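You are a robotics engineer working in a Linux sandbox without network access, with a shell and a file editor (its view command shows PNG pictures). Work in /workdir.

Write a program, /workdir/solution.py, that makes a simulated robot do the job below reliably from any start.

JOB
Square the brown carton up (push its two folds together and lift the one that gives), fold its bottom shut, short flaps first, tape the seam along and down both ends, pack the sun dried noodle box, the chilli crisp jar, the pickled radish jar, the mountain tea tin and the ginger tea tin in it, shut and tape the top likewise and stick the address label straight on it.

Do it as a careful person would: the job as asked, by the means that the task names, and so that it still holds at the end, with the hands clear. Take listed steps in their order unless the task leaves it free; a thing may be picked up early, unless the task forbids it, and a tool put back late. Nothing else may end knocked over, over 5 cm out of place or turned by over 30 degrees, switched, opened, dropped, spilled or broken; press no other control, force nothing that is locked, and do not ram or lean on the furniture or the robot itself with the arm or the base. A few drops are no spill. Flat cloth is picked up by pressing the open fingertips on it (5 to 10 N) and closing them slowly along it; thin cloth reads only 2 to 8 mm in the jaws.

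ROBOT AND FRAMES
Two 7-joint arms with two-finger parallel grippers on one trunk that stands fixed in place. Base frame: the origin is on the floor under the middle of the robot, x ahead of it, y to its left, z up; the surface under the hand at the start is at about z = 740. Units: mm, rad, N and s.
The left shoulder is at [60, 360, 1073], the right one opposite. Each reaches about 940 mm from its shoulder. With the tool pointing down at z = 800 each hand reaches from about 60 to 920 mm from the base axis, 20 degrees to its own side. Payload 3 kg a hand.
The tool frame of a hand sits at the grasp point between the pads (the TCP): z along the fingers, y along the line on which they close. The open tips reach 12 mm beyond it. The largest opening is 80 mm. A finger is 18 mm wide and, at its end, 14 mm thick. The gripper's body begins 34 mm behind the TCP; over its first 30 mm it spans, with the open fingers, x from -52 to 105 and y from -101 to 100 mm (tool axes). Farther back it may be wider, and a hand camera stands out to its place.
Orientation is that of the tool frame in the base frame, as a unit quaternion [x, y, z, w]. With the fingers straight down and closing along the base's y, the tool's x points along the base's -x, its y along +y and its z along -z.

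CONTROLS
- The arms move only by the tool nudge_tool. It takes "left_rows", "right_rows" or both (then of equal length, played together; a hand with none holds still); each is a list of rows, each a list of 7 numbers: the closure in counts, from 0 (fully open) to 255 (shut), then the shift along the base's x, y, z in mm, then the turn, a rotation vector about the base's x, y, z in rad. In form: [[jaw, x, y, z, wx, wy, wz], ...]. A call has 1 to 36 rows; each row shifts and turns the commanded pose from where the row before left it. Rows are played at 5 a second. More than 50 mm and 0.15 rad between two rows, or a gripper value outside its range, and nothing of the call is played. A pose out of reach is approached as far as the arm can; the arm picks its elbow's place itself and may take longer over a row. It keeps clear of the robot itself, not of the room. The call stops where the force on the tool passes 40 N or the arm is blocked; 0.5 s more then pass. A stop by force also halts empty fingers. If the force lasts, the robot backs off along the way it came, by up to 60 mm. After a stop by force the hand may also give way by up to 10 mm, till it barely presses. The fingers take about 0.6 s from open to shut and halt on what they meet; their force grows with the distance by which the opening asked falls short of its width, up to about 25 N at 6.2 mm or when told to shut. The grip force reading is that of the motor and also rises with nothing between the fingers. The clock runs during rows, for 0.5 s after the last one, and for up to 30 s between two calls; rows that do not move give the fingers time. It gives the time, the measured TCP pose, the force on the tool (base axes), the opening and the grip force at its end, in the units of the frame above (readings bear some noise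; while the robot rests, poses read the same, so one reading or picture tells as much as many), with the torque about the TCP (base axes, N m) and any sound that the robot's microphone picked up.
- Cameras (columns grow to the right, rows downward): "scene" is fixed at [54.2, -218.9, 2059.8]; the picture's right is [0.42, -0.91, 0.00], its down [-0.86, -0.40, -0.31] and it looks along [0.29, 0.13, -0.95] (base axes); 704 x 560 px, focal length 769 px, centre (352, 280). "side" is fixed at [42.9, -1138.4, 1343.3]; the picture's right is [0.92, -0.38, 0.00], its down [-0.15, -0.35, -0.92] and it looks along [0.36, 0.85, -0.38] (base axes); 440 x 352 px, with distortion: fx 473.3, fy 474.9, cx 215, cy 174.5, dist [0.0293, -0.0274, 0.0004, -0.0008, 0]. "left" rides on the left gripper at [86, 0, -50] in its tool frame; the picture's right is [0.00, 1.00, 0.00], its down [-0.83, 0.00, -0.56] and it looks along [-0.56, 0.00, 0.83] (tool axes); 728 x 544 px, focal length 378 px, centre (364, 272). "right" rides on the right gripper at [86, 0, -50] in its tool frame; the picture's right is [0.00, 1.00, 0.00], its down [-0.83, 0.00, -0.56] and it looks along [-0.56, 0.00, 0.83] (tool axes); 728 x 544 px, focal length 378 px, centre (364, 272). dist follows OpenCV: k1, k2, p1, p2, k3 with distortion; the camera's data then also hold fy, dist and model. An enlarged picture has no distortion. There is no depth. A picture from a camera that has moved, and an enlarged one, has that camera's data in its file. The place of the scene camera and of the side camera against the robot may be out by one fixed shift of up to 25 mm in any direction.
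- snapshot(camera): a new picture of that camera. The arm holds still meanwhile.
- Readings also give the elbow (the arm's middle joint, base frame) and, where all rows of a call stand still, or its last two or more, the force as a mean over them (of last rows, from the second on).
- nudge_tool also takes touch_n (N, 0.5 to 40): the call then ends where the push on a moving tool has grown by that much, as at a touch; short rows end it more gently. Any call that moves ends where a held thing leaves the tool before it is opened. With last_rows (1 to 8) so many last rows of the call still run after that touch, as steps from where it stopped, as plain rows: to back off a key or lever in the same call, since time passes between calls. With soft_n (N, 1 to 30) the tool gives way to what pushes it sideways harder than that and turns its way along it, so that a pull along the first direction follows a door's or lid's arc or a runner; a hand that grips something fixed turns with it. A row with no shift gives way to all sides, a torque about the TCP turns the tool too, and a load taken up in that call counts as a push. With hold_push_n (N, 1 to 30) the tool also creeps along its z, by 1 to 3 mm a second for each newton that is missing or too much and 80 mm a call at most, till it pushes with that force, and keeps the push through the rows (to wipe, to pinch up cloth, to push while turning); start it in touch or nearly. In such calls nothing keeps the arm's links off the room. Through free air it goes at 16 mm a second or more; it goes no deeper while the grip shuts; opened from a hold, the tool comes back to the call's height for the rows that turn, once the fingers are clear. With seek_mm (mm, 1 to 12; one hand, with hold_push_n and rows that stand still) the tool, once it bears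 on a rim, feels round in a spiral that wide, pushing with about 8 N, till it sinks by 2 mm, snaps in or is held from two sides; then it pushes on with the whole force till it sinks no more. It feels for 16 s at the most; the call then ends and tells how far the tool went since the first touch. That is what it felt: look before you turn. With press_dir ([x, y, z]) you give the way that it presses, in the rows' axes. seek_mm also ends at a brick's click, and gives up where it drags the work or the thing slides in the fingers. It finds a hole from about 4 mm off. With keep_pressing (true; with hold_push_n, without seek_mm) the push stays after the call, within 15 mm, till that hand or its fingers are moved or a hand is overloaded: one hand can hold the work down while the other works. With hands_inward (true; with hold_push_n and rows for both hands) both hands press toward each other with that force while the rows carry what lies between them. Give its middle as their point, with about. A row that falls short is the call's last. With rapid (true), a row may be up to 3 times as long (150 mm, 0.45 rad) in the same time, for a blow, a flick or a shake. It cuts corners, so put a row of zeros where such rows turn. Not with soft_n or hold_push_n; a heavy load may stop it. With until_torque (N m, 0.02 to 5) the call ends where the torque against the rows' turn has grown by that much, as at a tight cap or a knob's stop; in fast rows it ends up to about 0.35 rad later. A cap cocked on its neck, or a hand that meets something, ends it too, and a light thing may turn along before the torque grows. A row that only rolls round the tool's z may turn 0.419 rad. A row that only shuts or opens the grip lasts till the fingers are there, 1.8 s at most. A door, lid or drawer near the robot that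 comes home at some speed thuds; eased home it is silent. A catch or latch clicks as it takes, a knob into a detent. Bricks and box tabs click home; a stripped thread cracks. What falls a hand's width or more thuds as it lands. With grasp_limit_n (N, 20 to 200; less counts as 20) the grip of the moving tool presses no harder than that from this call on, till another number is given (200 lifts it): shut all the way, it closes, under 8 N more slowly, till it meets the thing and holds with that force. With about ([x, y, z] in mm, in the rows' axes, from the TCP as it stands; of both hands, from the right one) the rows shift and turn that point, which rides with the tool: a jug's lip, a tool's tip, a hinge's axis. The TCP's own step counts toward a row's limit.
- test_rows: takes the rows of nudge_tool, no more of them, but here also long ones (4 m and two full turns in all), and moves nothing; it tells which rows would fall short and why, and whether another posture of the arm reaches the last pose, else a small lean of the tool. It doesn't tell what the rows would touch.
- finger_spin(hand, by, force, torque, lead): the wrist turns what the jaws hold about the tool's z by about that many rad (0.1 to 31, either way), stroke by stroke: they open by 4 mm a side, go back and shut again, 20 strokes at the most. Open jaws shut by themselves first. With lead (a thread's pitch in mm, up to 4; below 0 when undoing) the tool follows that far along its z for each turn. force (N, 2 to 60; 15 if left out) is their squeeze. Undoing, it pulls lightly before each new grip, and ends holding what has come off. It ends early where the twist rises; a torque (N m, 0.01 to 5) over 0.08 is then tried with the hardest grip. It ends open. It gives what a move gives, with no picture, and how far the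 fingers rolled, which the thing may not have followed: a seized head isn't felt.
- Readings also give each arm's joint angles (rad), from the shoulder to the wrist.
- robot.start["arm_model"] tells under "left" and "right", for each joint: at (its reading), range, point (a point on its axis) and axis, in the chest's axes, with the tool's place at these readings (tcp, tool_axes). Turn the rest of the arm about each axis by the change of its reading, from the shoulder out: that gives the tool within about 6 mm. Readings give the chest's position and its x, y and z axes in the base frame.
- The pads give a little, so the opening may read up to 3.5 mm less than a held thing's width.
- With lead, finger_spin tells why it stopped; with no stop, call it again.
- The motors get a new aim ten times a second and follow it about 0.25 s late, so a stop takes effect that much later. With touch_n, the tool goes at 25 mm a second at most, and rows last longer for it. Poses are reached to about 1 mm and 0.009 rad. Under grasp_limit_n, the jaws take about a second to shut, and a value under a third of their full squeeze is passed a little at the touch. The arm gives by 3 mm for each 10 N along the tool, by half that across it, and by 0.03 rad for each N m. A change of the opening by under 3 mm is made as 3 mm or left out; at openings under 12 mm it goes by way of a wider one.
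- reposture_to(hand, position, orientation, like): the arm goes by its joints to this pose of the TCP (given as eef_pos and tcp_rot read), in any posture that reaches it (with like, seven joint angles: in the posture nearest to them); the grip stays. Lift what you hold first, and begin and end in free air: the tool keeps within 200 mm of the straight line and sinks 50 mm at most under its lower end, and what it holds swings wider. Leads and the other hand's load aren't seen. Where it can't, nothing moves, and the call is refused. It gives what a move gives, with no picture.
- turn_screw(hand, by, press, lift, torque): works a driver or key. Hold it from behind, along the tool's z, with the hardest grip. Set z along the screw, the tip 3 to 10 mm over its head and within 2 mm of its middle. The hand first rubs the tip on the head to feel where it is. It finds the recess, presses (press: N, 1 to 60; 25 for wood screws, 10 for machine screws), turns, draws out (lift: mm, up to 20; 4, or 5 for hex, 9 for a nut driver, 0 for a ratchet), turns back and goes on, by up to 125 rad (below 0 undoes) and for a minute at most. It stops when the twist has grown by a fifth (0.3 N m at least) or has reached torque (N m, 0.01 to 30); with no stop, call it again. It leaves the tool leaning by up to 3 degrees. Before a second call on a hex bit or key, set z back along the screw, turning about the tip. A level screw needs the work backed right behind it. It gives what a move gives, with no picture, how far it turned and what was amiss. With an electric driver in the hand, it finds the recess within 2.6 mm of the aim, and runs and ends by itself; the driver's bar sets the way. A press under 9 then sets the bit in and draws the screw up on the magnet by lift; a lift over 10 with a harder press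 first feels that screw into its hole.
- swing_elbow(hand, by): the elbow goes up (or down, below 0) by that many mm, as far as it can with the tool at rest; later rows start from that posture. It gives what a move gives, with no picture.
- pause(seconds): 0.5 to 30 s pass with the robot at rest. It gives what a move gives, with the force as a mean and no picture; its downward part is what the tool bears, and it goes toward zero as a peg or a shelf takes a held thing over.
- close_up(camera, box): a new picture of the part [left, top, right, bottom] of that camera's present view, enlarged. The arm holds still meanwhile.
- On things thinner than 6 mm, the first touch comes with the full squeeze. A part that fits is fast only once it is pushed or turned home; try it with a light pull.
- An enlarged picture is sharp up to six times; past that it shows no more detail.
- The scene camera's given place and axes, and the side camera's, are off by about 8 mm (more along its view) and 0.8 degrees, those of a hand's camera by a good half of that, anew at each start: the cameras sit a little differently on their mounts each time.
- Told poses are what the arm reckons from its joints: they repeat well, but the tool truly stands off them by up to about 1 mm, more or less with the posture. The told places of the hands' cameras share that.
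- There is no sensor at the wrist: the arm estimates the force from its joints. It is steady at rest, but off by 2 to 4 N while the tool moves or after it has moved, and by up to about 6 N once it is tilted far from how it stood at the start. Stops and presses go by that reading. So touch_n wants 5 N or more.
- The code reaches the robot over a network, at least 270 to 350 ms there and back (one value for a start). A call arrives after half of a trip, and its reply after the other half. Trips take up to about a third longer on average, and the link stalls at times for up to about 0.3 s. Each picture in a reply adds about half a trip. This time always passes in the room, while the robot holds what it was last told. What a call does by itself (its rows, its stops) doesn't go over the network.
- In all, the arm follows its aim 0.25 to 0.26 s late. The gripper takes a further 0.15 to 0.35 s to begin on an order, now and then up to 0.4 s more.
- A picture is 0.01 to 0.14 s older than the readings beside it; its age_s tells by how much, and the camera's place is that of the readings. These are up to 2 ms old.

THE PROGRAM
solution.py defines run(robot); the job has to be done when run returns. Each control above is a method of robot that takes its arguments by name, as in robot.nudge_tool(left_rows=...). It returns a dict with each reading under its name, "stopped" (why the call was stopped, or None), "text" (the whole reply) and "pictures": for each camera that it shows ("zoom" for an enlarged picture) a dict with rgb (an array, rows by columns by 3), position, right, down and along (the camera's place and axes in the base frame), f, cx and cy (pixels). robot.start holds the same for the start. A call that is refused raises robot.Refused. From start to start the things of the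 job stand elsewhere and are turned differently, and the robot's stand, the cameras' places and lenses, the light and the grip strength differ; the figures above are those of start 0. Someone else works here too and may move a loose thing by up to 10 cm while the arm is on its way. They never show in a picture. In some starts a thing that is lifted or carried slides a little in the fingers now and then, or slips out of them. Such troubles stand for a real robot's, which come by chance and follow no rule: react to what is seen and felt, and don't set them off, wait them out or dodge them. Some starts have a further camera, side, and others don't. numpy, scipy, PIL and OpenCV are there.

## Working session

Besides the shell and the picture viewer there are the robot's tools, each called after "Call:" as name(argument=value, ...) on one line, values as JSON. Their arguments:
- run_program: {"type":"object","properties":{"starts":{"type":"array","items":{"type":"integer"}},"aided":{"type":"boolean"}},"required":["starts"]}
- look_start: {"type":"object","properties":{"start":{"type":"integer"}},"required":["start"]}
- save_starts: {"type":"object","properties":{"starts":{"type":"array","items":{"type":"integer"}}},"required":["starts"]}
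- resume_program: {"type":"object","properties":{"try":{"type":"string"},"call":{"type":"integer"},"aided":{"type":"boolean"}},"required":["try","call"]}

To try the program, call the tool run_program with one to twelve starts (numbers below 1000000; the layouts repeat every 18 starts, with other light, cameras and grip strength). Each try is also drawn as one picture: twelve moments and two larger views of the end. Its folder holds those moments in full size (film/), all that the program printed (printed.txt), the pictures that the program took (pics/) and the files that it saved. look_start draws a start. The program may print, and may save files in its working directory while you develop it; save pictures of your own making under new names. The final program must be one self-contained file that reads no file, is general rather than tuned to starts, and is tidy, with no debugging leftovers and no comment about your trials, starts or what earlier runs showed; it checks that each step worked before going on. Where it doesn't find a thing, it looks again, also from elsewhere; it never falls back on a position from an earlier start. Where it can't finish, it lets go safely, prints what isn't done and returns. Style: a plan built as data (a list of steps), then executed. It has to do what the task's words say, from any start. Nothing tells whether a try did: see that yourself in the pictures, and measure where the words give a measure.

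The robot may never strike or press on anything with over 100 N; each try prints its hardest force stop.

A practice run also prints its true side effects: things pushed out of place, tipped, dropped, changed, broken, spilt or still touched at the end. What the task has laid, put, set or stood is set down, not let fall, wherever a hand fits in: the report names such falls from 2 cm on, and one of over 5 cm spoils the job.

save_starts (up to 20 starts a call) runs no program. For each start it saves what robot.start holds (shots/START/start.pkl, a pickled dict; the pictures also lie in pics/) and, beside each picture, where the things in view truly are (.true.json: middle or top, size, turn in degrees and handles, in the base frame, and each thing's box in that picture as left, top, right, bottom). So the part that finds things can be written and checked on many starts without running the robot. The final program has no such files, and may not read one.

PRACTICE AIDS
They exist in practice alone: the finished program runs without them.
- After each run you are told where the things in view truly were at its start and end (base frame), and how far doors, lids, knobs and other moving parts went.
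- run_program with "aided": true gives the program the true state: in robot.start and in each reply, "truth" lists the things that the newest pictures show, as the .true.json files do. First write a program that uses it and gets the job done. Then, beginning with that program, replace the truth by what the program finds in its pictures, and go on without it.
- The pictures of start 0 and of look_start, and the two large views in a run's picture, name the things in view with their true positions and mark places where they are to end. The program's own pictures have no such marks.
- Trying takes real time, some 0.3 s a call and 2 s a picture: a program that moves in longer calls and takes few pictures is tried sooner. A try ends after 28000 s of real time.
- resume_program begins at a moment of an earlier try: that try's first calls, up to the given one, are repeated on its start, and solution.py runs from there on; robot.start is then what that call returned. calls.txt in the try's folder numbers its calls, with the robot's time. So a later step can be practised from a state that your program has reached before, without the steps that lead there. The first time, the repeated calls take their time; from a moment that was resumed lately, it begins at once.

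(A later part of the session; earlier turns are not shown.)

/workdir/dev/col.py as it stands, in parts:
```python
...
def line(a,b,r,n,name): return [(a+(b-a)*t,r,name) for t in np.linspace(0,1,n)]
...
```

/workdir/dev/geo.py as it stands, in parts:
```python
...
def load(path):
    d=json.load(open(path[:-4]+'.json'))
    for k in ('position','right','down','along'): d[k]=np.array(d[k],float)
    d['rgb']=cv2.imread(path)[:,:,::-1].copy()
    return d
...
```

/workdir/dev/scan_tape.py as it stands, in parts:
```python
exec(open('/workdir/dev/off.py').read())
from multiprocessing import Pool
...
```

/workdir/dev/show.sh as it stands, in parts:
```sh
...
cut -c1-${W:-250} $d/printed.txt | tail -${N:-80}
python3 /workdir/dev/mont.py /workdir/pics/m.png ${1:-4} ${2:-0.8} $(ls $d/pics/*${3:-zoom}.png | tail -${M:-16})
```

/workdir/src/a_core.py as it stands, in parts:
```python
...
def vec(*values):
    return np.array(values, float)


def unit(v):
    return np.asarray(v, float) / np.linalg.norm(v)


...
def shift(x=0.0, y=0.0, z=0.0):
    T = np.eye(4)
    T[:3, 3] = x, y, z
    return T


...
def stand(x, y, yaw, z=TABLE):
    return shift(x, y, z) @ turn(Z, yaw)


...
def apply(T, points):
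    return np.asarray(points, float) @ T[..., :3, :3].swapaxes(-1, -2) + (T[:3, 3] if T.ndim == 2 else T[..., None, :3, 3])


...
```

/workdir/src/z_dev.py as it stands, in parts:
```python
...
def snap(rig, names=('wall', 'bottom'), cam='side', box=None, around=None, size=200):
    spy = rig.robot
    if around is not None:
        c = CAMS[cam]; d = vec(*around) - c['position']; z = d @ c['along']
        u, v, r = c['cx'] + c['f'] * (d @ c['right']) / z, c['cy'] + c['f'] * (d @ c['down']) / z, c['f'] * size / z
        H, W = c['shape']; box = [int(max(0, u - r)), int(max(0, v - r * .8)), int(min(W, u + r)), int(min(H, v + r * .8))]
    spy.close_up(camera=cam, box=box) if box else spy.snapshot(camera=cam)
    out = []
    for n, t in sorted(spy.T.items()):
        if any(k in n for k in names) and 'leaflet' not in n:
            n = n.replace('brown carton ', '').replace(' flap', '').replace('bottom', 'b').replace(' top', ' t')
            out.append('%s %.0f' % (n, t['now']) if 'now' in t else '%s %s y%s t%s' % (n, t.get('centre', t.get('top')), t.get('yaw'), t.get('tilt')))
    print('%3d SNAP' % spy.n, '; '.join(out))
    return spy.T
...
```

Call:
run_program(starts=[27,28,29,30,31,32,33,34,35], aided=true)

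```text
start 27: the program ran to its end; ended at 134 s after 88 calls; force stops 0; side effects: none; picture: runs/086_start27/film.png
truly, at the start (base frame, mm): brown carton middle [490.0, -132.0, 742.0], turned -86.0 degrees; sun dried noodle box middle [683.0, -73.0, 760.0], turned -94.0 degrees; brown carton inside top [448.0, -135.0, 813.0], turned -86.0 degrees; chilli crisp jar middle [424.0, 100.0, 772.0], turned 54.0 degrees; pickled radish jar middle [342.0, 143.0, 772.0], turned -86.0 degrees; mountain tea tin middle [522.0, 133.0, 774.0], turned 115.0 degrees; ginger tea tin middle [531.0, 22.0, 774.0], turned -75.0 degrees; address label middle [625.0, 107.0, 815.0], turned -87.0 degrees; label feeder middle [658.0, 109.0, 777.0], turned -87.0 degrees; brown carton back wall middle [499.0, -272.0, 751.0], turned to 178.0 degrees (shut 90.0, open 0.0); brown carton right wall middle [501.0, -302.0, 744.0], turned to 2.0 degrees (shut 90.0, open 0.0); brown carton back bottom flap middle [415.0, -277.0, 751.0], turned to 0.0 degrees (shut 90.0, open 0.0); brown carton right bottom flap middle [421.0, -307.0, 744.0], turned to -0.0 degrees (shut 90.0, open 0.0); brown carton back top flap middle [582.0, -267.0, 751.0], turned to 0.0 degrees (shut 90.0, open 0.0); red tape gun middle [549.0, -431.0, 769.0], turned -8.0 degrees; brown carton front bottom flap middle [406.0, -137.0, 742.0], turned to 0.0 degrees (shut 90.0, open 0.0)
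truly, at the end (base frame, mm): brown carton middle [490.0, -132.0, 742.0], turned -86.0 degrees; sun dried noodle box middle [683.0, -73.0, 760.0], turned -94.0 degrees; brown carton inside top [448.0, -135.0, 813.0], turned -86.0 degrees; chilli crisp jar middle [424.0, 100.0, 772.0], turned 54.0 degrees; pickled radish jar middle [342.0, 143.0, 772.0], turned -86.0 degrees; mountain tea tin middle [522.0, 133.0, 774.0], turned 115.0 degrees; ginger tea tin middle [531.0, 22.0, 774.0], turned -75.0 degrees; address label middle [625.0, 107.0, 815.0], turned -87.0 degrees; label feeder middle [658.0, 109.0, 777.0], turned -87.0 degrees; brown carton left top flap middle [568.0, -97.0, 748.0], turned to 0.0 degrees (shut 90.0, open 0.0); brown carton left wall middle [488.0, -102.0, 748.0], turned to 2.0 degrees (shut 90.0, open 0.0); brown carton front top flap middle [574.0, -127.0, 742.0], turned to 0.0 degrees (shut 90.0, open 0.0); brown carton left bottom flap middle [408.0, -107.0, 748.0], turned to 0.0 degrees (shut 90.0, open 0.0); brown carton front bottom flap middle [406.0, -137.0, 742.0], turned to 0.0 degrees (shut 90.0, open 0.0); carton leaflet middle [824.0, -200.0, 873.0], turned -90.0 degrees; brown carton right bottom flap middle [421.0, -307.0, 744.0], turned to -0.0 degrees (shut 90.0, open 0.0)
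truly, parts that move: brown carton back wall turns from 90 (shut) to 0 (open) degrees: 178 at the start, 178 to 178 on the way, 178 at the end; brown carton right wall turns from 90 (shut) to 0 (open) degrees: 2 at the start, 2 to 2 on the way, 2 at the end; brown carton back bottom flap turns from 90 (shut) to 0 (open) degrees: 0 at the start, 0 to 0 on the way, 0 at the end; brown carton right bottom flap turns from 90 (shut) to 0 (open) degrees: -0 at the start, -0 to -0 on the way, -0 at the end; brown carton back top flap turns from 90 (shut) to 0 (open) degrees: 0 at the start, 0 to 0 on the way, 0 at the end; brown carton front bottom flap turns from 90 (shut) to 0 (open) degrees: 0 at the start, 0 to 0 on the way, 0 at the end; brown carton left wall turns from 90 (shut) to 0 (open) degrees: 2 at the start, 2 to 2 on the way, 2 at the end; brown carton left bottom flap turns from 90 (shut) to 0 (open) degrees: 0 at the start, 0 to 0 on the way, 0 at the end

start 28: the program ran to its end; ended at 133 s after 89 calls; force stops 0; side effects: none; picture: runs/086_start28/film.png
truly, at the start (base frame, mm): brown carton middle [428.0, -130.0, 742.0], turned -75.0 degrees; sun dried noodle box middle [474.0, 44.0, 760.0], turned -170.0 degrees; brown carton inside top [387.0, -141.0, 813.0], turned -75.0 degrees; chilli crisp jar middle [392.0, 132.0, 772.0], turned -90.0 degrees; pickled radish jar middle [486.0, 148.0, 772.0], turned 126.0 degrees; mountain tea tin middle [313.0, 157.0, 774.0], turned -40.0 degrees; ginger tea tin middle [338.0, 54.0, 774.0], turned -98.0 degrees; address label middle [604.0, 124.0, 815.0], turned -91.0 degrees; brown carton back top flap middle [545.0, -243.0, 751.0], turned to 0.0 degrees (shut 90.0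, open 0.0); brown carton back wall middle [464.0, -265.0, 751.0], turned to 178.0 degrees (shut 90.0, open 0.0); brown carton right wall middle [472.0, -294.0, 744.0], turned to 2.0 degrees (shut 90.0, open 0.0); carton leaflet middle [751.0, -219.0, 873.0], turned -88.0 degrees; brown carton front top flap middle [509.0, -108.0, 742.0], turned to 0.0 degrees (shut 90.0, open 0.0); brown carton back bottom flap middle [384.0, -287.0, 751.0], turned to 0.0 degrees (shut 90.0, open 0.0); brown carton left top flap middle [497.0, -80.0, 748.0], turned to 0.0 degrees (shut 90.0, open 0.0); brown carton right bottom flap middle [395.0, -315.0, 744.0], turned to -0.0 degrees (shut 90.0, open 0.0)
truly, at the end (base frame, mm): brown carton middle [428.0, -130.0, 742.0], turned -75.0 degrees; sun dried noodle box middle [474.0, 44.0, 760.0], turned -170.0 degrees; brown carton inside top [387.0, -141.0, 813.0], turned -75.0 degrees; chilli crisp jar middle [392.0, 132.0, 772.0], turned -90.0 degrees; pickled radish jar middle [486.0, 148.0, 772.0], turned 126.0 degrees; mountain tea tin middle [313.0, 157.0, 774.0], turned -40.0 degrees; ginger tea tin middle [338.0, 54.0, 774.0], turned -98.0 degrees; address label middle [604.0, 124.0, 815.0], turned -91.0 degrees; label feeder middle [637.0, 124.0, 777.0], turned -91.0 degrees; brown carton left top flap middle [497.0, -80.0, 748.0], turned to 0.0 degrees (shut 90.0, open 0.0); brown carton front top flap middle [509.0, -108.0, 742.0], turned to 0.0 degrees (shut 90.0, open 0.0); brown carton left wall middle [420.0, -101.0, 748.0], turned to 2.0 degrees (shut 90.0, open 0.0); brown carton left bottom flap middle [343.0, -122.0, 748.0], turned to 0.0 degrees (shut 90.0, open 0.0); red tape gun middle [476.0, -439.0, 769.0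], turned -1.0 degrees; brown carton front bottom flap middle [347.0, -152.0, 742.0], turned to 0.0 degrees (shut 90.0, open 0.0); carton leaflet middle [751.0, -219.0, 873.0], turned -88.0 degrees
truly, parts that move: brown carton back top flap turns from 90 (shut) to 0 (open) degrees: 0 at the start, 0 to 0 on the way, 0 at the end; brown carton back wall turns from 90 (shut) to 0 (open) degrees: 178 at the start, 178 to 178 on the way, 178 at the end; brown carton right wall turns from 90 (shut) to 0 (open) degrees: 2 at the start, 2 to 2 on the way, 2 at the end; brown carton front top flap turns from 90 (shut) to 0 (open) degrees: 0 at the start, 0 to 0 on the way, 0 at the end; brown carton back bottom flap turns from 90 (shut) to 0 (open) degrees: 0 at the start, 0 to 0 on the way, 0 at the end; brown carton left top flap turns from 90 (shut) to 0 (open) degrees: 0 at the start, 0 to 0 on the way, 0 at the end; brown carton right bottom flap turns from 90 (shut) to 0 (open) degrees: -0 at the start, -0 to -0 on the way, -0 at the end; brown carton left bottom flap turns from 90 (shut) to 0 (open) degrees: 0 at the start, 0 to 0 on the way, 0 at the end

start 29: the program ran to its end; ended at 130 s after 88 calls; force stops 0; side effects: none; picture: runs/086_start29/film.png
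truly, at the start (base frame, mm): sun dried noodle box middle [630.0, -45.0, 760.0], turned -90.0 degrees; brown carton inside top [336.0, -52.0, 813.0], turned -90.0 degrees; chilli crisp jar middle [311.0, 208.0, 772.0], turned -33.0 degrees; pickled radish jar middle [332.0, 110.0, 772.0], turned 99.0 degrees; mountain tea tin middle [460.0, 184.0, 774.0], turned -88.0 degrees; ginger tea tin middle [518.0, 116.0, 774.0], turned -79.0 degrees; address label middle [625.0, 143.0, 815.0], turned -86.0 degrees; carton leaflet middle [774.0, -150.0, 873.0], turned -90.0 degrees; label feeder middle [658.0, 145.0, 777.0], turned -86.0 degrees; brown carton back top flap middle [462.0, -192.0, 751.0], turned to 0.0 degrees (shut 90.0, open 0.0); brown carton right top flap middle [458.0, -222.0, 744.0], turned to -0.0 degrees (shut 90.0, open 0.0); red tape gun middle [500.0, -369.0, 769.0], turned 7.0 degrees; brown carton front top flap middle [461.0, -52.0, 742.0], turned to 0.0 degrees (shut 90.0, open 0.0); brown carton left top flap middle [457.0, -22.0, 748.0], turned to 0.0 degrees (shut 90.0, open 0.0); brown carton back wall middle [378.0, -192.0, 751.0], turned to 178.0 degrees (shut 90.0, open 0.0); brown carton right wall middle [378.0, -222.0, 744.0], turned to 2.0 degrees (shut 90.0, open 0.0)
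truly, at the end (base frame, mm): sun dried noodle box middle [630.0, -45.0, 760.0], turned -90.0 degrees; brown carton inside top [336.0, -52.0, 813.0], turned -90.0 degrees; chilli crisp jar middle [311.0, 208.0, 772.0], turned -33.0 degrees; pickled radish jar middle [332.0, 110.0, 772.0], turned 99.0 degrees; mountain tea tin middle [460.0, 184.0, 774.0], turned -88.0 degrees; ginger tea tin middle [518.0, 116.0, 774.0], turned -79.0 degrees; address label middle [625.0, 143.0, 815.0], turned -86.0 degrees; label feeder middle [658.0, 145.0, 777.0], turned -86.0 degrees; brown carton left top flap middle [457.0, -22.0, 748.0], turned to 0.0 degrees (shut 90.0, open 0.0); brown carton front top flap middle [461.0, -52.0, 742.0], turned to 0.0 degrees (shut 90.0, open 0.0); brown carton left wall middle [378.0, -22.0, 748.0], turned to 2.0 degrees (shut 90.0, open 0.0); carton leaflet middle [774.0, -150.0, 873.0], turned -90.0 degrees; brown carton left bottom flap middle [298.0, -22.0, 748.0], turned to 0.0 degrees (shut 90.0, open 0.0); brown carton front bottom flap middle [294.0, -52.0, 742.0], turned to 0.0 degrees (shut 90.0, open 0.0); brown carton back top flap middle [462.0, -192.0, 751.0], turned to 0.0 degrees (shut 90.0, open 0.0); red tape gun middle [500.0, -369.0, 769.0], turned 7.0 degrees
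truly, parts that move: brown carton back top flap turns from 90 (shut) to 0 (open) degrees: 0 at the start, 0 to 0 on the way, 0 at the end; brown carton right top flap turns from 90 (shut) to 0 (open) degrees: -0 at the start, -0 to -0 on the way, -0 at the end; brown carton front top flap turns from 90 (shut) to 0 (open) degrees: 0 at the start, 0 to 0 on the way, 0 at the end; brown carton left top flap turns from 90 (shut) to 0 (open) degrees: 0 at the start, 0 to 0 on the way, 0 at the end; brown carton back wall turns from 90 (shut) to 0 (open) degrees: 178 at the start, 178 to 178 on the way, 178 at the end; brown carton right wall turns from 90 (shut) to 0 (open) degrees: 2 at the start, 2 to 2 on the way, 2 at the end; brown carton back bottom flap turns from 90 (shut) to 0 (open) degrees: 0 at the start, 0 to 0 on the way, 0 at the end; brown carton right bottom flap turns from 90 (shut) to 0 (open) degrees: -0 at the start, -0 to -0 on the way, -0 at the end

start 30: the program ran to its end; ended at 133 s after 89 calls; force stops 0; side effects: none; picture: runs/086_start30/film.png
truly, at the start (base frame, mm): brown carton middle [454.0, -47.0, 742.0], turned -93.0 degrees; sun dried noodle box middle [678.0, -17.0, 760.0], turned -92.0 degrees; brown carton inside top [412.0, -45.0, 813.0], turned -93.0 degrees; chilli crisp jar middle [314.0, 168.0, 772.0], turned -27.0 degrees; pickled radish jar middle [418.0, 141.0, 772.0], turned -104.0 degrees; mountain tea tin middle [547.0, 214.0, 774.0], turned 84.0 degrees; ginger tea tin middle [434.0, 217.0, 774.0], turned -166.0 degrees; address label middle [659.0, 151.0, 815.0], turned -85.0 degrees; carton leaflet middle [824.0, -150.0, 873.0], turned -90.0 degrees; brown carton back top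 flap middle [530.0, -191.0, 751.0], turned to 0.0 degrees (shut 90.0, open 0.0); label feeder middle [692.0, 154.0, 777.0], turned -85.0 degrees; red tape gun middle [523.0, -386.0, 769.0], turned 2.0 degrees; brown carton back wall middle [447.0, -187.0, 751.0], turned to 178.0 degrees (shut 90.0, open 0.0); brown carton front top flap middle [538.0, -52.0, 742.0], turned to 0.0 degrees (shut 90.0, open 0.0); brown carton left wall middle [456.0, -17.0, 748.0], turned to 2.0 degrees (shut 90.0, open 0.0); brown carton left top flap middle [536.0, -21.0, 748.0], turned to 0.0 degrees (shut 90.0, open 0.0)
truly, at the end (base frame, mm): brown carton middle [454.0, -47.0, 742.0], turned -93.0 degrees; sun dried noodle box middle [678.0, -17.0, 760.0], turned -92.0 degrees; brown carton inside top [412.0, -45.0, 813.0], turned -93.0 degrees; chilli crisp jar middle [314.0, 168.0, 772.0], turned -27.0 degrees; pickled radish jar middle [418.0, 141.0, 772.0], turned -104.0 degrees; mountain tea tin middle [547.0, 214.0, 774.0], turned 84.0 degrees; ginger tea tin middle [434.0, 217.0, 774.0], turned -166.0 degrees; address label middle [659.0, 151.0, 815.0], turned -85.0 degrees; label feeder middle [692.0, 154.0, 777.0], turned -85.0 degrees; brown carton left top flap middle [536.0, -21.0, 748.0], turned to 0.0 degrees (shut 90.0, open 0.0); brown carton front top flap middle [538.0, -52.0, 742.0], turned to 0.0 degrees (shut 90.0, open 0.0); brown carton left wall middle [456.0, -17.0, 748.0], turned to 2.0 degrees (shut 90.0, open 0.0); brown carton left bottom flap middle [376.0, -13.0, 748.0], turned to 0.0 degrees (shut 90.0, open 0.0); brown carton front bottom flap middle [371.0, -42.0, 742.0], turned to 0.0 degrees (shut 90.0, open 0.0); carton leaflet middle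 [824.0, -150.0, 873.0], turned -90.0 degrees; brown carton back top flap middle [530.0, -191.0, 751.0], turned to 0.0 degrees (shut 90.0, open 0.0)
truly, parts that move: brown carton back top flap turns from 90 (shut) to 0 (open) degrees: 0 at the start, 0 to 0 on the way, 0 at the end; brown carton back wall turns from 90 (shut) to 0 (open) degrees: 178 at the start, 178 to 178 on the way, 178 at the end; brown carton front top flap turns from 90 (shut) to 0 (open) degrees: 0 at the start, 0 to 0 on the way, 0 at the end; brown carton left wall turns from 90 (shut) to 0 (open) degrees: 2 at the start, 2 to 2 on the way, 2 at the end; brown carton left top flap turns from 90 (shut) to 0 (open) degrees: 0 at the start, 0 to 0 on the way, 0 at the end; brown carton back bottom flap turns from 90 (shut) to 0 (open) degrees: 0 at the start, 0 to 0 on the way, 0 at the end; brown carton right bottom flap turns from 90 (shut) to 0 (open) degrees: -0 at the start, -0 to -0 on the way, -0 at the end; brown carton left bottom flap turns from 90 (shut) to 0 (open) degrees: 0 at the start, 0 to 0 on the way, 0 at the end

start 31: the program ran to its end; ended at 144 s after 91 calls; force stops 0; side effects: none; picture: runs/086_start31/film.png
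truly, at the start (base frame, mm): sun dried noodle box middle [630.0, -60.0, 760.0], turned -90.0 degrees; brown carton inside top [361.0, -142.0, 813.0], turned -76.0 degrees; chilli crisp jar middle [332.0, 138.0, 772.0], turned -99.0 degrees; pickled radish jar middle [329.0, 39.0, 772.0], turned 91.0 degrees; mountain tea tin middle [403.0, 63.0, 774.0], turned 83.0 degrees; ginger tea tin middle [481.0, 43.0, 774.0], turned -121.0 degrees; address label middle [608.0, 106.0, 815.0], turned -87.0 degrees; red tape gun middle [492.0, -420.0, 769.0], turned 13.0 degrees; label feeder middle [641.0, 107.0, 777.0], turned -87.0 degrees; brown carton back top flap middle [518.0, -246.0, 751.0], turned to 0.0 degrees (shut 90.0, open 0.0); carton leaflet middle [774.0, -200.0, 873.0], turned -90.0 degrees; brown carton right wall middle [445.0, -296.0, 744.0], turned to 2.0 degrees (shut 90.0, open 0.0); brown carton back wall middle [437.0, -267.0, 751.0], turned to 178.0 degrees (shut 90.0, open 0.0); brown carton right bottom flap middle [367.0, -316.0, 744.0], turned to -0.0 degrees (shut 90.0, open 0.0); brown carton back bottom flap middle [356.0, -288.0, 751.0], turned to 0.0 degrees (shut 90.0, open 0.0); brown carton front top flap middle [483.0, -110.0, 742.0], turned to 0.0 degrees (shut 90.0, open 0.0)
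truly, at the end (base frame, mm): sun dried noodle box middle [630.0, -60.0, 760.0], turned -90.0 degrees; brown carton inside top [361.0, -142.0, 813.0], turned -76.0 degrees; chilli crisp jar middle [332.0, 138.0, 772.0], turned -99.0 degrees; pickled radish jar middle [329.0, 39.0, 772.0], turned 91.0 degrees; mountain tea tin middle [403.0, 63.0, 774.0], turned 83.0 degrees; ginger tea tin middle [481.0, 43.0, 774.0], turned -121.0 degrees; address label middle [608.0, 106.0, 815.0], turned -87.0 degrees; label feeder middle [641.0, 107.0, 777.0], turned -87.0 degrees; brown carton left top flap middle [472.0, -82.0, 748.0], turned to 0.0 degrees (shut 90.0, open 0.0); brown carton front top flap middle [483.0, -110.0, 742.0], turned to 0.0 degrees (shut 90.0, open 0.0); brown carton left wall middle [395.0, -102.0, 748.0], turned to 2.0 degrees (shut 90.0, open 0.0); carton leaflet middle [774.0, -200.0, 873.0], turned -90.0 degrees; brown carton left bottom flap middle [317.0, -122.0, 748.0], turned to 0.0 degrees (shut 90.0, open 0.0); red tape gun middle [492.0, -420.0, 769.0], turned 13.0 degrees; brown carton back top flap middle [518.0, -246.0, 751.0], turned to 0.0 degrees (shut 90.0, open 0.0); brown carton front bottom flap middle [321.0, -152.0, 742.0], turned to 0.0 degrees (shut 90.0, open 0.0)
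truly, parts that move: brown carton back top flap turns from 90 (shut) to 0 (open) degrees: 0 at the start, 0 to 0 on the way, 0 at the end; brown carton right wall turns from 90 (shut) to 0 (open) degrees: 2 at the start, 2 to 2 on the way, 2 at the end; brown carton back wall turns from 90 (shut) to 0 (open) degrees: 178 at the start, 178 to 178 on the way, 178 at the end; brown carton right bottom flap turns from 90 (shut) to 0 (open) degrees: -0 at the start, -0 to -0 on the way, -0 at the end; brown carton back bottom flap turns from 90 (shut) to 0 (open) degrees: 0 at the start, 0 to 0 on the way, 0 at the end; brown carton front top flap turns from 90 (shut) to 0 (open) degrees: 0 at the start, 0 to 0 on the way, 0 at the end; brown carton left top flap turns from 90 (shut) to 0 (open) degrees: 0 at the start, 0 to 0 on the way, 0 at the end; brown carton left bottom flap turns from 90 (shut) to 0 (open) degrees: 0 at the start, 0 to 0 on the way, 0 at the end

start 32: the program ran to its end; ended at 125 s after 86 calls; force stops 0; side effects: none; picture: runs/086_start32/film.png
truly, at the start (base frame, mm): sun dried noodle box middle [676.0, -59.0, 760.0], turned -90.0 degrees; brown carton inside top [413.0, -124.0, 813.0], turned -92.0 degrees; chilli crisp jar middle [393.0, 141.0, 772.0], turned 33.0 degrees; pickled radish jar middle [411.0, 38.0, 772.0], turned 15.0 degrees; mountain tea tin middle [510.0, 140.0, 774.0], turned -99.0 degrees; ginger tea tin middle [528.0, 65.0, 774.0], turned -175.0 degrees; address label middle [652.0, 106.0, 815.0], turned -90.0 degrees; brown carton back top flap middle [533.0, -269.0, 751.0], turned to 0.0 degrees (shut 90.0, open 0.0); brown carton back wall middle [449.0, -265.0, 751.0], turned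 to 178.0 degrees (shut 90.0, open 0.0); label feeder middle [685.0, 106.0, 777.0], turned -90.0 degrees; brown carton right top flap middle [528.0, -299.0, 744.0], turned to -0.0 degrees (shut 90.0, open 0.0); brown carton right wall middle [448.0, -296.0, 744.0], turned to 2.0 degrees (shut 90.0, open 0.0); brown carton back bottom flap middle [366.0, -262.0, 751.0], turned to 0.0 degrees (shut 90.0, open 0.0); red tape gun middle [513.0, -430.0, 769.0], turned -4.0 degrees; brown carton right bottom flap middle [368.0, -292.0, 744.0], turned to -0.0 degrees (shut 90.0, open 0.0); brown carton front top flap middle [539.0, -129.0, 742.0], turned to 0.0 degrees (shut 90.0, open 0.0)
truly, at the end (base frame, mm): brown carton middle [455.0, -125.0, 742.0], turned -92.0 degrees; sun dried noodle box middle [676.0, -59.0, 760.0], turned -90.0 degrees; brown carton inside top [413.0, -124.0, 813.0], turned -92.0 degrees; chilli crisp jar middle [393.0, 141.0, 772.0], turned 33.0 degrees; pickled radish jar middle [411.0, 38.0, 772.0], turned 15.0 degrees; mountain tea tin middle [510.0, 140.0, 774.0], turned -99.0 degrees; ginger tea tin middle [528.0, 65.0, 774.0], turned -175.0 degrees; address label middle [652.0, 106.0, 815.0], turned -90.0 degrees; label feeder middle [685.0, 106.0, 777.0], turned -90.0 degrees; brown carton left top flap middle [537.0, -99.0, 748.0], turned to 0.0 degrees (shut 90.0, open 0.0); brown carton left wall middle [457.0, -95.0, 748.0], turned to 2.0 degrees (shut 90.0, open 0.0); brown carton front top flap middle [539.0, -129.0, 742.0], turned to 0.0 degrees (shut 90.0, open 0.0); brown carton left bottom flap middle [377.0, -92.0, 748.0], turned to 0.0 degrees (shut 90.0, open 0.0); brown carton front bottom flap middle [372.0, -122.0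, 742.0], turned to 0.0 degrees (shut 90.0, open 0.0); carton leaflet middle [824.0, -200.0, 873.0], turned -90.0 degrees; red tape gun middle [513.0, -430.0, 769.0], turned -4.0 degrees
truly, parts that move: brown carton back top flap turns from 90 (shut) to 0 (open) degrees: 0 at the start, 0 to 0 on the way, 0 at the end; brown carton back wall turns from 90 (shut) to 0 (open) degrees: 178 at the start, 178 to 178 on the way, 178 at the end; brown carton right top flap turns from 90 (shut) to 0 (open) degrees: -0 at the start, -0 to -0 on the way, -0 at the end; brown carton right wall turns from 90 (shut) to 0 (open) degrees: 2 at the start, 2 to 2 on the way, 2 at the end; brown carton back bottom flap turns from 90 (shut) to 0 (open) degrees: 0 at the start, 0 to 0 on the way, 0 at the end; brown carton right bottom flap turns from 90 (shut) to 0 (open) degrees: -0 at the start, -0 to -0 on the way, -0 at the end; brown carton front top flap turns from 90 (shut) to 0 (open) degrees: 0 at the start, 0 to 0 on the way, 0 at the end; brown carton left top flap turns from 90 (shut) to 0 (open) degrees: 0 at the start, 0 to 0 on the way, 0 at the end

start 33: the program ran to its end; ended at 95 s after 61 calls; force stops 0; side effects: none; picture: runs/086_start33/film.png
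truly, at the start (base frame, mm): brown carton middle [682.0, -95.0, 742.0], turned -45.0 degrees; sun dried noodle box middle [771.0, 49.0, 760.0], turned -45.0 degrees; brown carton inside top [653.0, -125.0, 813.0], turned -45.0 degrees; chilli crisp jar middle [388.0, -39.0, 772.0], turned -172.0 degrees; pickled radish jar middle [477.0, -83.0, 772.0], turned -64.0 degrees; mountain tea tin middle [515.0, 71.0, 774.0], turned -45.0 degrees; ginger tea tin middle [550.0, 13.0, 774.0], turned 121.0 degrees; address label middle [619.0, 121.0, 815.0], turned -45.0 degrees; brown carton back bottom flap middle [722.0, -254.0, 751.0], turned to 0.0 degrees (shut 90.0, open 0.0); brown carton right bottom flap middle [746.0, -272.0, 744.0], turned to -0.0 degrees (shut 90.0, open 0.0); brown carton front bottom flap middle [623.0, -155.0, 742.0], turned to 0.0 degrees (shut 90.0, open 0.0); brown carton left bottom flap middle [605.0, -131.0, 748.0], turned to 0.0 degrees (shut 90.0, open 0.0); brown carton back wall middle [781.0, -194.0, 751.0], turned to 178.0 degrees (shut 90.0, open 0.0); label feeder middle [642.0, 144.0, 777.0], turned -45.0 degrees; brown carton right wall middle [803.0, -216.0, 744.0], turned to 2.0 degrees (shut 90.0, open 0.0); brown carton left wall middle [661.0, -74.0, 748.0], turned to 2.0 degrees (shut 90.0, open 0.0)
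truly, at the end (base frame, mm): brown carton middle [682.0, -95.0, 742.0], turned -45.0 degrees; sun dried noodle box middle [771.0, 49.0, 760.0], turned -45.0 degrees; brown carton inside top [653.0, -125.0, 813.0], turned -45.0 degrees; chilli crisp jar middle [388.0, -39.0, 772.0], turned -172.0 degrees; pickled radish jar middle [477.0, -83.0, 772.0], turned -64.0 degrees; mountain tea tin middle [515.0, 71.0, 774.0], turned -45.0 degrees; ginger tea tin middle [550.0, 13.0, 774.0], turned 121.0 degrees; address label middle [619.0, 121.0, 815.0], turned -45.0 degrees; label feeder middle [642.0, 144.0, 777.0], turned -45.0 degrees; brown carton left top flap middle [718.0, -18.0, 748.0], turned to 0.0 degrees (shut 90.0, open 0.0); brown carton left wall middle [661.0, -74.0, 748.0], turned to 2.0 degrees (shut 90.0, open 0.0); brown carton front top flap middle [742.0, -36.0, 742.0], turned to 0.0 degrees (shut 90.0, open 0.0); brown carton left bottom flap middle [605.0, -131.0, 748.0], turned to 0.0 degrees (shut 90.0, open 0.0); brown carton front bottom flap middle [623.0, -155.0, 742.0], turned to 0.0 degrees (shut 90.0, open 0.0); brown carton back top flap middle [841.0, -135.0, 751.0], turned to 0.0 degrees (shut 90.0, open 0.0); brown carton back wall middle [781.0, -194.0, 751.0], turned to 178.0 degrees (shut 90.0, open 0.0)
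truly, parts that move: brown carton back bottom flap turns from 90 (shut) to 0 (open) degrees: 0 at the start, 0 to 0 on the way, 0 at the end; brown carton right bottom flap turns from 90 (shut) to 0 (open) degrees: -0 at the start, -0 to -0 on the way, -0 at the end; brown carton front bottom flap turns from 90 (shut) to 0 (open) degrees: 0 at the start, 0 to 0 on the way, 0 at the end; brown carton left bottom flap turns from 90 (shut) to 0 (open) degrees: 0 at the start, 0 to 0 on the way, 0 at the end; brown carton back wall turns from 90 (shut) to 0 (open) degrees: 178 at the start, 178 to 178 on the way, 178 at the end; brown carton right wall turns from 90 (shut) to 0 (open) degrees: 2 at the start, 2 to 2 on the way, 2 at the end; brown carton left wall turns from 90 (shut) to 0 (open) degrees: 2 at the start, 2 to 2 on the way, 2 at the end; brown carton back top flap turns from 90 (shut) to 0 (open) degrees: 0 at the start, 0 to 0 on the way, 0 at the end
gun right the arms cannot reach their wo; gun right the arms cannot reach their wo; flat left the arms cannot reach their wo; flat left the arms cannot reach their wo; flat left the arms cannot reach their wo;

start 34: the program ran to its end; ended at 86 s after 56 calls; force stops 0; side effects: none; picture: runs/086_start34/film.png
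truly, at the start (base frame, mm): brown carton middle [684.0, -164.0, 742.0], turned -42.0 degrees; sun dried noodle box middle [839.0, 51.0, 760.0], turned -48.0 degrees; brown carton inside top [656.0, -195.0, 813.0], turned -42.0 degrees; chilli crisp jar middle [451.0, -28.0, 772.0], turned 7.0 degrees; pickled radish jar middle [578.0, -38.0, 772.0], turned 174.0 degrees; mountain tea tin middle [635.0, 51.0, 774.0], turned 42.0 degrees; ginger tea tin middle [519.0, -88.0, 774.0], turned 42.0 degrees; address label middle [701.0, 115.0, 815.0], turned -43.0 degrees; label feeder middle [724.0, 140.0, 777.0], turned -43.0 degrees; brown carton left bottom flap middle [608.0, -203.0, 748.0], turned to 0.0 degrees (shut 90.0, open 0.0); brown carton front bottom flap middle [628.0, -226.0, 742.0], turned to 0.0 degrees (shut 90.0, open 0.0); brown carton left wall middle [662.0, -144.0, 748.0], turned to 2.0 degrees (shut 90.0, open 0.0); brown carton back bottom flap middle [733.0, -319.0, 751.0], turned to 0.0 degrees (shut 90.0, open 0.0); brown carton left top flap middle [715.0, -84.0, 748.0], turned to 0.0 degrees (shut 90.0, open 0.0); brown carton front top flap middle [740.0, -101.0, 742.0], turned to 0.0 degrees (shut 90.0, open 0.0)
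truly, at the end (base frame, mm): brown carton middle [684.0, -164.0, 742.0], turned -42.0 degrees; sun dried noodle box middle [839.0, 51.0, 760.0], turned -48.0 degrees; brown carton inside top [656.0, -195.0, 813.0], turned -42.0 degrees; chilli crisp jar middle [451.0, -28.0, 772.0], turned 7.0 degrees; pickled radish jar middle [578.0, -38.0, 772.0], turned 174.0 degrees; mountain tea tin middle [635.0, 51.0, 774.0], turned 42.0 degrees; ginger tea tin middle [519.0, -88.0, 774.0], turned 42.0 degrees; address label middle [701.0, 115.0, 815.0], turned -43.0 degrees; label feeder middle [724.0, 140.0, 777.0], turned -43.0 degrees; brown carton left top flap middle [715.0, -84.0, 748.0], turned to 0.0 degrees (shut 90.0, open 0.0); brown carton front top flap middle [740.0, -101.0, 742.0], turned to 0.0 degrees (shut 90.0, open 0.0); brown carton left wall middle [662.0, -144.0, 748.0], turned to 2.0 degrees (shut 90.0, open 0.0); brown carton left bottom flap middle [608.0, -203.0, 748.0], turned to 0.0 degrees (shut 90.0, open 0.0); brown carton front bottom flap middle [628.0, -226.0, 742.0], turned to 0.0 degrees (shut 90.0, open 0.0); brown carton back top flap middle [844.0, -194.0, 751.0], turned to 0.0 degrees (shut 90.0, open 0.0); carton leaflet middle [1042.0, 52.0, 873.0], turned -45.0 degrees
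truly, parts that move: brown carton left bottom flap turns from 90 (shut) to 0 (open) degrees: 0 at the start, 0 to 0 on the way, 0 at the end; brown carton front bottom flap turns from 90 (shut) to 0 (open) degrees: 0 at the start, 0 to 0 on the way, 0 at the end; brown carton left wall turns from 90 (shut) to 0 (open) degrees: 2 at the start, 2 to 2 on the way, 2 at the end; brown carton back bottom flap turns from 90 (shut) to 0 (open) degrees: 0 at the start, 0 to 0 on the way, 0 at the end; brown carton left top flap turns from 90 (shut) to 0 (open) degrees: 0 at the start, 0 to 0 on the way, 0 at the end; brown carton front top flap turns from 90 (shut) to 0 (open) degrees: 0 at the start, 0 to 0 on the way, 0 at the end; brown carton back wall turns from 90 (shut) to 0 (open) degrees: 178 at the start, 178 to 178 on the way, 178 at the end; brown carton back top flap turns from 90 (shut) to 0 (open) degrees: 0 at the start, 0 to 0 on the way, 0 at the end
gun right the arms cannot reach their wo; gun right the arms cannot reach their wo; flat left the arms cannot reach their wo; flat left the arms cannot reach their wo; flat left the arms cannot reach their wo; flat left the arms cannot reach their wo;

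start 35: the program ran to its end; ended at 109 s after 73 calls; force stops 0; side effects: none; picture: runs/086_start35/film.png
truly, at the start (base frame, mm): brown carton middle [572.0, -195.0, 742.0], turned -87.0 degrees; sun dried noodle box middle [723.0, -184.0, 760.0], turned -90.0 degrees; brown carton inside top [530.0, -197.0, 813.0], turned -87.0 degrees; chilli crisp jar middle [460.0, 45.0, 772.0], turned -82.0 degrees; pickled radish jar middle [402.0, -114.0, 772.0], turned -179.0 degrees; mountain tea tin middle [572.0, 29.0, 774.0], turned 26.0 degrees; ginger tea tin middle [535.0, -49.0, 774.0], turned -79.0 degrees; address label middle [712.0, 4.0, 815.0], turned -82.0 degrees; brown carton back bottom flap middle [495.0, -339.0, 751.0], turned to 0.0 degrees (shut 90.0, open 0.0); brown carton front bottom flap middle [488.0, -200.0, 742.0], turned to 0.0 degrees (shut 90.0, open 0.0); brown carton right bottom flap middle [501.0, -369.0, 744.0], turned to -0.0 degrees (shut 90.0, open 0.0); brown carton left bottom flap middle [490.0, -169.0, 748.0], turned to 0.0 degrees (shut 90.0, open 0.0); brown carton back wall middle [579.0, -335.0, 751.0], turned to 178.0 degrees (shut 90.0, open 0.0); brown carton right wall middle [581.0, -365.0, 744.0], turned to 2.0 degrees (shut 90.0, open 0.0); brown carton left wall middle [570.0, -165.0, 748.0], turned to 2.0 degrees (shut 90.0, open 0.0); brown carton back top flap middle [663.0, -331.0, 751.0], turned to 0.0 degrees (shut 90.0, open 0.0)
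truly, at the end (base frame, mm): brown carton middle [572.0, -195.0, 742.0], turned -87.0 degrees; sun dried noodle box middle [723.0, -184.0, 760.0], turned -90.0 degrees; brown carton inside top [530.0, -197.0, 813.0], turned -87.0 degrees; chilli crisp jar middle [460.0, 45.0, 772.0], turned -82.0 degrees; pickled radish jar middle [402.0, -114.0, 772.0], turned -179.0 degrees; mountain tea tin middle [572.0, 29.0, 774.0], turned 26.0 degrees; ginger tea tin middle [535.0, -49.0, 774.0], turned -79.0 degrees; address label middle [712.0, 4.0, 815.0], turned -82.0 degrees; label feeder middle [745.0, 9.0, 777.0], turned -82.0 degrees; brown carton left top flap middle [650.0, -161.0, 748.0], turned to 0.0 degrees (shut 90.0, open 0.0); brown carton left wall middle [570.0, -165.0, 748.0], turned to 2.0 degrees (shut 90.0, open 0.0); brown carton front top flap middle [655.0, -191.0, 742.0], turned to 0.0 degrees (shut 90.0, open 0.0); brown carton left bottom flap middle [490.0, -169.0, 748.0], turned to 0.0 degrees (shut 90.0, open 0.0); brown carton front bottom flap middle [488.0, -200.0, 742.0], turned to 0.0 degrees (shut 90.0, open 0.0); carton leaflet middle [874.0, -300.0, 873.0], turned -90.0 degrees; brown carton back top flap middle [663.0, -331.0, 751.0], turned to 0.0 degrees (shut 90.0, open 0.0)
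truly, parts that move: brown carton back bottom flap turns from 90 (shut) to 0 (open) degrees: 0 at the start, 0 to 0 on the way, 0 at the end; brown carton front bottom flap turns from 90 (shut) to 0 (open) degrees: 0 at the start, 0 to 0 on the way, 0 at the end; brown carton right bottom flap turns from 90 (shut) to 0 (open) degrees: -0 at the start, -0 to -0 on the way, -0 at the end; brown carton left bottom flap turns from 90 (shut) to 0 (open) degrees: 0 at the start, 0 to 0 on the way, 0 at the end; brown carton back wall turns from 90 (shut) to 0 (open) degrees: 178 at the start, 178 to 178 on the way, 178 at the end; brown carton right wall turns from 90 (shut) to 0 (open) degrees: 2 at the start, 2 to 2 on the way, 2 at the end; brown carton left wall turns from 90 (shut) to 0 (open) degrees: 2 at the start, 2 to 2 on the way, 2 at the end; brown carton back top flap turns from 90 (shut) to 0 (open) degrees: 0 at the start, 0 to 0 on the way, 0 at the end
flat left the arms cannot reach their wo; flat left the arms cannot reach their wo;
```

```bash
cd /workdir && cat >> dev/off.py <<'EOF'
def data(n):
    """collected views of layout n"""
    D = pickle.load(open(glob.glob(f'/workdir/runs/08[56]_start{18 + n}/data.pkl')[0], 'rb'))
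    for v in D['log']: v['pic']['rgb'] = cv2.imdecode(np.frombuffer(v.pop('png'), np.uint8), 1)
    return D
_truth0 = truth
def truth(n):
    return {**_truth0(n), **{k: v for k, v in pickle.load(open(glob.glob(f'/workdir/runs/08[56]_start{18 + n}/data.pkl')[0], 'rb'))['truth'].items() if 'size' in v}}
EOF
cat > /tmp/a.py <<'EOF'
exec(open('/workdir/dev/off.py').read())
ims=[]
for n in range(18):
    D=data(n); T=truth(n)
    p=D['log'][0]['pic']
    # rectified: rows = -x, cols = -y ; 3 mm a pixel
    xs=np.arange(1150,150,-3.); ys=np.arange(350,-700,-3.)
    G=np.stack(np.broadcast_arrays(xs[:,None],ys[None],740.),-1)
    im=np.zeros(G.shape,np.uint8)
    for v in (D['log'][1],D['log'][2],D['log'][0]):
        p=v['pic']; d=G-p['position']; z=d@p['along']; u=p['cx']+p['f']*(d@p['right'])/z; w=p['cy']+p['f']*(d@p['down'])/z
        ok=(u>0)&(u<p['rgb'].shape[1]-1)&(w>0)&(w<p['rgb'].shape[0]-1)
        im[ok]=cv2.remap(p['rgb'],u.astype('f'),w.astype('f'),1)[ok]
    for x in range(200,1150,200): cv2.line(im,(0,(1150-x)//3),(12,(1150-x)//3),(0,255,255),1)
    for y in range(-600,350,200): cv2.line(im,((350-y)//3,333),((350-y)//3,320),(0,255,255) if y else (255,0,0),1)
    cv2.putText(im,str(n),(5,20),0,.7,(255,255,0),2); ims.append(im)
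    print(n,[k for k in ('carton leaflet','red tape gun','label feeder') if k not in T],end=' ')
cv2.imwrite('/workdir/pics/m.png',np.vstack([np.hstack(ims[i:i+6]) for i in (0,6,12)])[...,::-1])
EOF
python3 /tmp/a.py
```

```text
0 [] 1 [] 2 [] 3 [] 4 [] 5 [] 6 [] 7 [] 8 [] 9 [] 10 [] 11 [] 12 [] 13 [] 14 [] 15 [] 16 [] 17 [] 
```

View /workdir/pics/m.png

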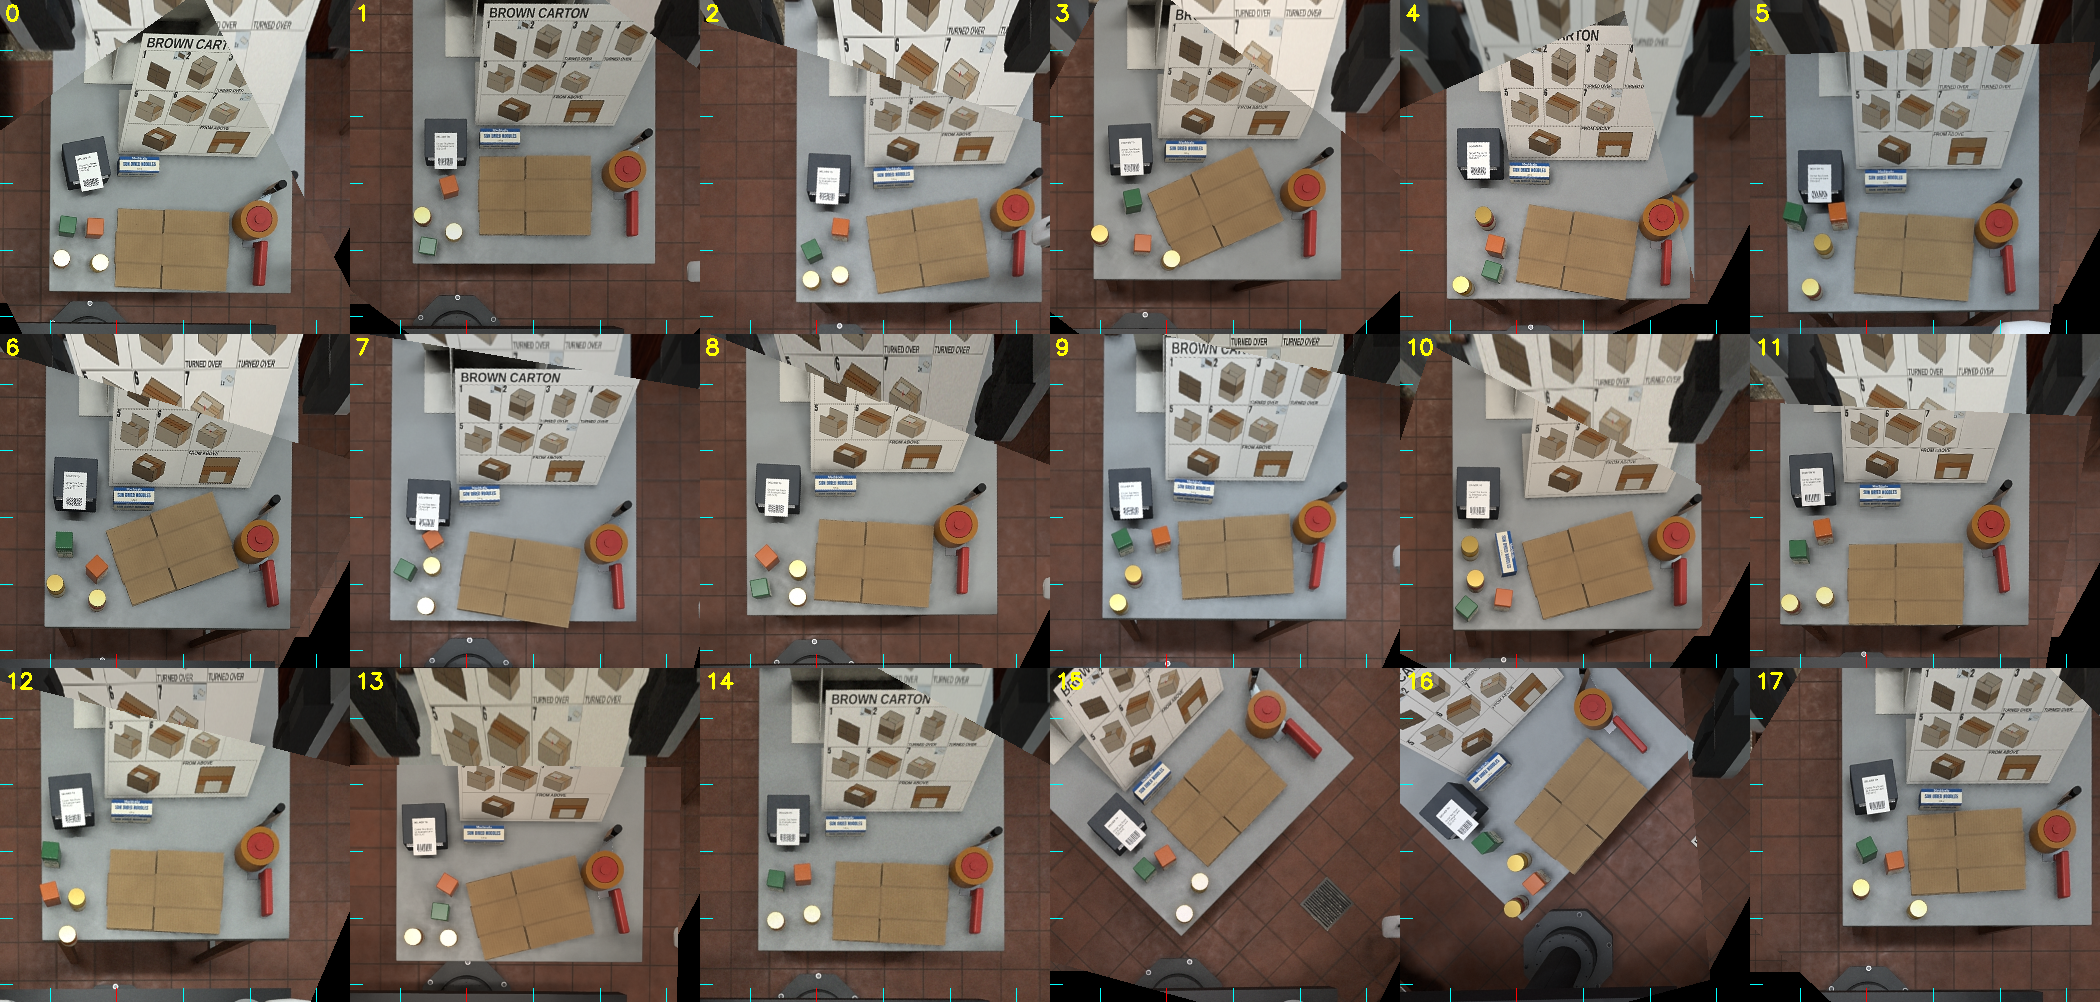

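```bash
cd /workdir && cat > /tmp/a.py <<'EOF'
exec(open('/workdir/dev/off.py').read())
import collections
S=collections.defaultdict(list)
for n in range(18):
    D=data(n); T=truth(n)
    t=T['brown carton']; flat=stand(*t['centre'][:2],t['yaw']+90)@shift(0,-70)
    t=T['red tape gun']; g=stand(*t['handles'][0][:2], t['yaw']) @ shift(125, 27.3)
    t=T['carton leaflet']; lf=stand(*t['centre'][:2],t['yaw']+90)
    F=lambda k: stand(*T[k]['centre'][:2],T[k]['yaw'])
    for v in D['log'][1:]:
        p=v['pic']; im=cv2.blur(p['rgb'].astype('f'),(3,3))
        def col(P):
            d=np.array(P)-p['position']; z=d@p['along']; u=p['cx']+p['f']*(d@p['right'])/z; w=p['cy']+p['f']*(d@p['down'])/z
            return np.log(im[int(w),int(u)]+4) if 3<u<724 and 3<w<370 else None
        ref=col(apply(lf,(-110,-150,0))) if n not in (3,6) else col(apply(g,(-120,-70,0)))
        if ref is None: continue
        S['table raw'].append([ref[0]-ref[1],ref[1]-ref[2],ref[1]])
        def side(k,z,r):
            c=vec(*T[k]['centre'][:2],740+z); d=vec(*p['position'])-c; d[2]=0
            return c+unit(d)*r if np.linalg.norm(d)>130 else None
        pts={'carton':apply(flat,(20,-30,10)),'carton2':apply(flat,(-80,110,8)),'handle':apply(g,(-125,-27.3,44)),'hub':apply(g,(0,18,58)),'roll':apply(g,(0,46,54)),
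             'lid':apply(F('chilli crisp jar'),(0,0,64)),'lid2':apply(F('pickled radish jar'),(0,0,64)),'green':apply(F('mountain tea tin'),(0,0,68)),'orange':apply(F('ginger tea tin'),(0,0,68)),
             'label':apply(F('address label'),(27,0,75)),'feeder':apply(F('label feeder'),(45,30,75)),'leaf':apply(lf,(-96+8,0,22)),'floor':apply(lf,(-600,-100,0)),
             'chilli':side('chilli crisp jar',46,25),'radish':side('pickled radish jar',46,25)}
        for k,P in pts.items():
            c=None if P is None else col(P)
            if c is not None: d=c-ref; S[k].append([d[0]-d[1],d[1]-d[2],d[1]])
np.set_printoptions(precision=2)
for k,v in S.items(): print('%-10s'%k,len(v),*[np.percentile(np.array(v)[:,i],[3,15,50,85,97]) for i in range(3)])
D=data(7)
print([v['tag'] for v in D['log']])
cv2.imwrite('/workdir/pics/m.png',np.vstack([np.hstack([D['log'][i]['pic']['rgb'][:400] for i in r]) for r in ((7,13),(15,16))])[...,::-1])
EOF
python3 /tmp/a.py
```

```text
table raw  107 [-0.08 -0.06 -0.04 -0.01  0.02] [-0.04 -0.02 -0.    0.02  0.05] [4.67 4.84 4.96 5.06 5.19]
carton     83 [0.21 0.22 0.23 0.24 0.24] [0.3  0.31 0.32 0.33 0.34] [-0.59 -0.48 -0.22 -0.12  0.13]
carton2    70 [0.2  0.22 0.23 0.24 0.25] [0.29 0.31 0.32 0.33 0.34] [-0.47 -0.35 -0.19 -0.06  0.17]
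lid        41 [-0.49  0.09  0.22  0.24  0.25] [0.25 0.55 0.66 0.69 0.71] [-0.48 -0.34 -0.07  0.4   0.82]
lid2       36 [-0.    0.09  0.19  0.22  0.24] [0.23 0.6  0.65 0.66 0.68] [-0.35 -0.19  0.13  0.52  0.58]
green      37 [-0.66 -0.63 -0.6  -0.45 -0.27] [0.21 0.32 0.42 0.44 0.45] [-0.38 -0.36 -0.27 -0.13 -0.01]
orange     55 [0.14 0.63 0.68 0.69 0.71] [0.34 0.58 0.76 0.89 0.92] [-0.52 -0.42 -0.35 -0.21  0.16]
label      51 [-0.04 -0.    0.03  0.04  0.05] [-0.06 -0.03  0.01  0.02  0.03] [-0.76 -0.26  0.44  0.56  0.68]
feeder     41 [-0.06 -0.04 -0.03 -0.02 -0.02] [-0.09 -0.08 -0.06 -0.05 -0.04] [-0.67 -0.64 -0.6  -0.51 -0.37]
leaf       80 [0.03 0.04 0.05 0.05 0.06] [0.03 0.04 0.05 0.06 0.06] [-0.03  0.05  0.19  0.28  0.39]
radish     38 [-0.43  0.18  0.28  0.31  0.33] [0.23 0.54 0.86 1.28 1.47] [-0.85 -0.67 -0.53 -0.37  0.16]
handle     58 [0.36 0.71 0.91 1.01 1.08] [-0.    0.03  0.06  0.1   0.12] [-1.29 -0.95 -0.8  -0.6  -0.09]
hub        74 [0.56 0.66 0.97 1.1  1.27] [0.   0.02 0.07 0.11 0.16] [-1.36 -1.08 -0.81 -0.5  -0.15]
roll       76 [0.18 0.35 0.41 0.45 0.48] [0.26 0.42 0.67 0.88 0.92] [-0.83 -0.43 -0.32 -0.18  0.1 ]
chilli     38 [0.07 0.27 0.87 1.16 1.25] [0.13 0.14 0.22 0.38 0.56] [-1.72 -1.66 -1.28 -0.63 -0.27]
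floor      36 [0.03 0.05 0.27 0.43 0.46] [-0.01 -0.    0.12  0.23  0.25] [-2.78 -2.35 -1.27 -0.96 -0.74]
['scene', 'over', 'over', 'flat', 'flat', 'flat', 'flat', 'gun', 'gun', 'flat', 'flat', 'flat', 'flat', 'goods', 'goods', 'noodle', 'label']
```

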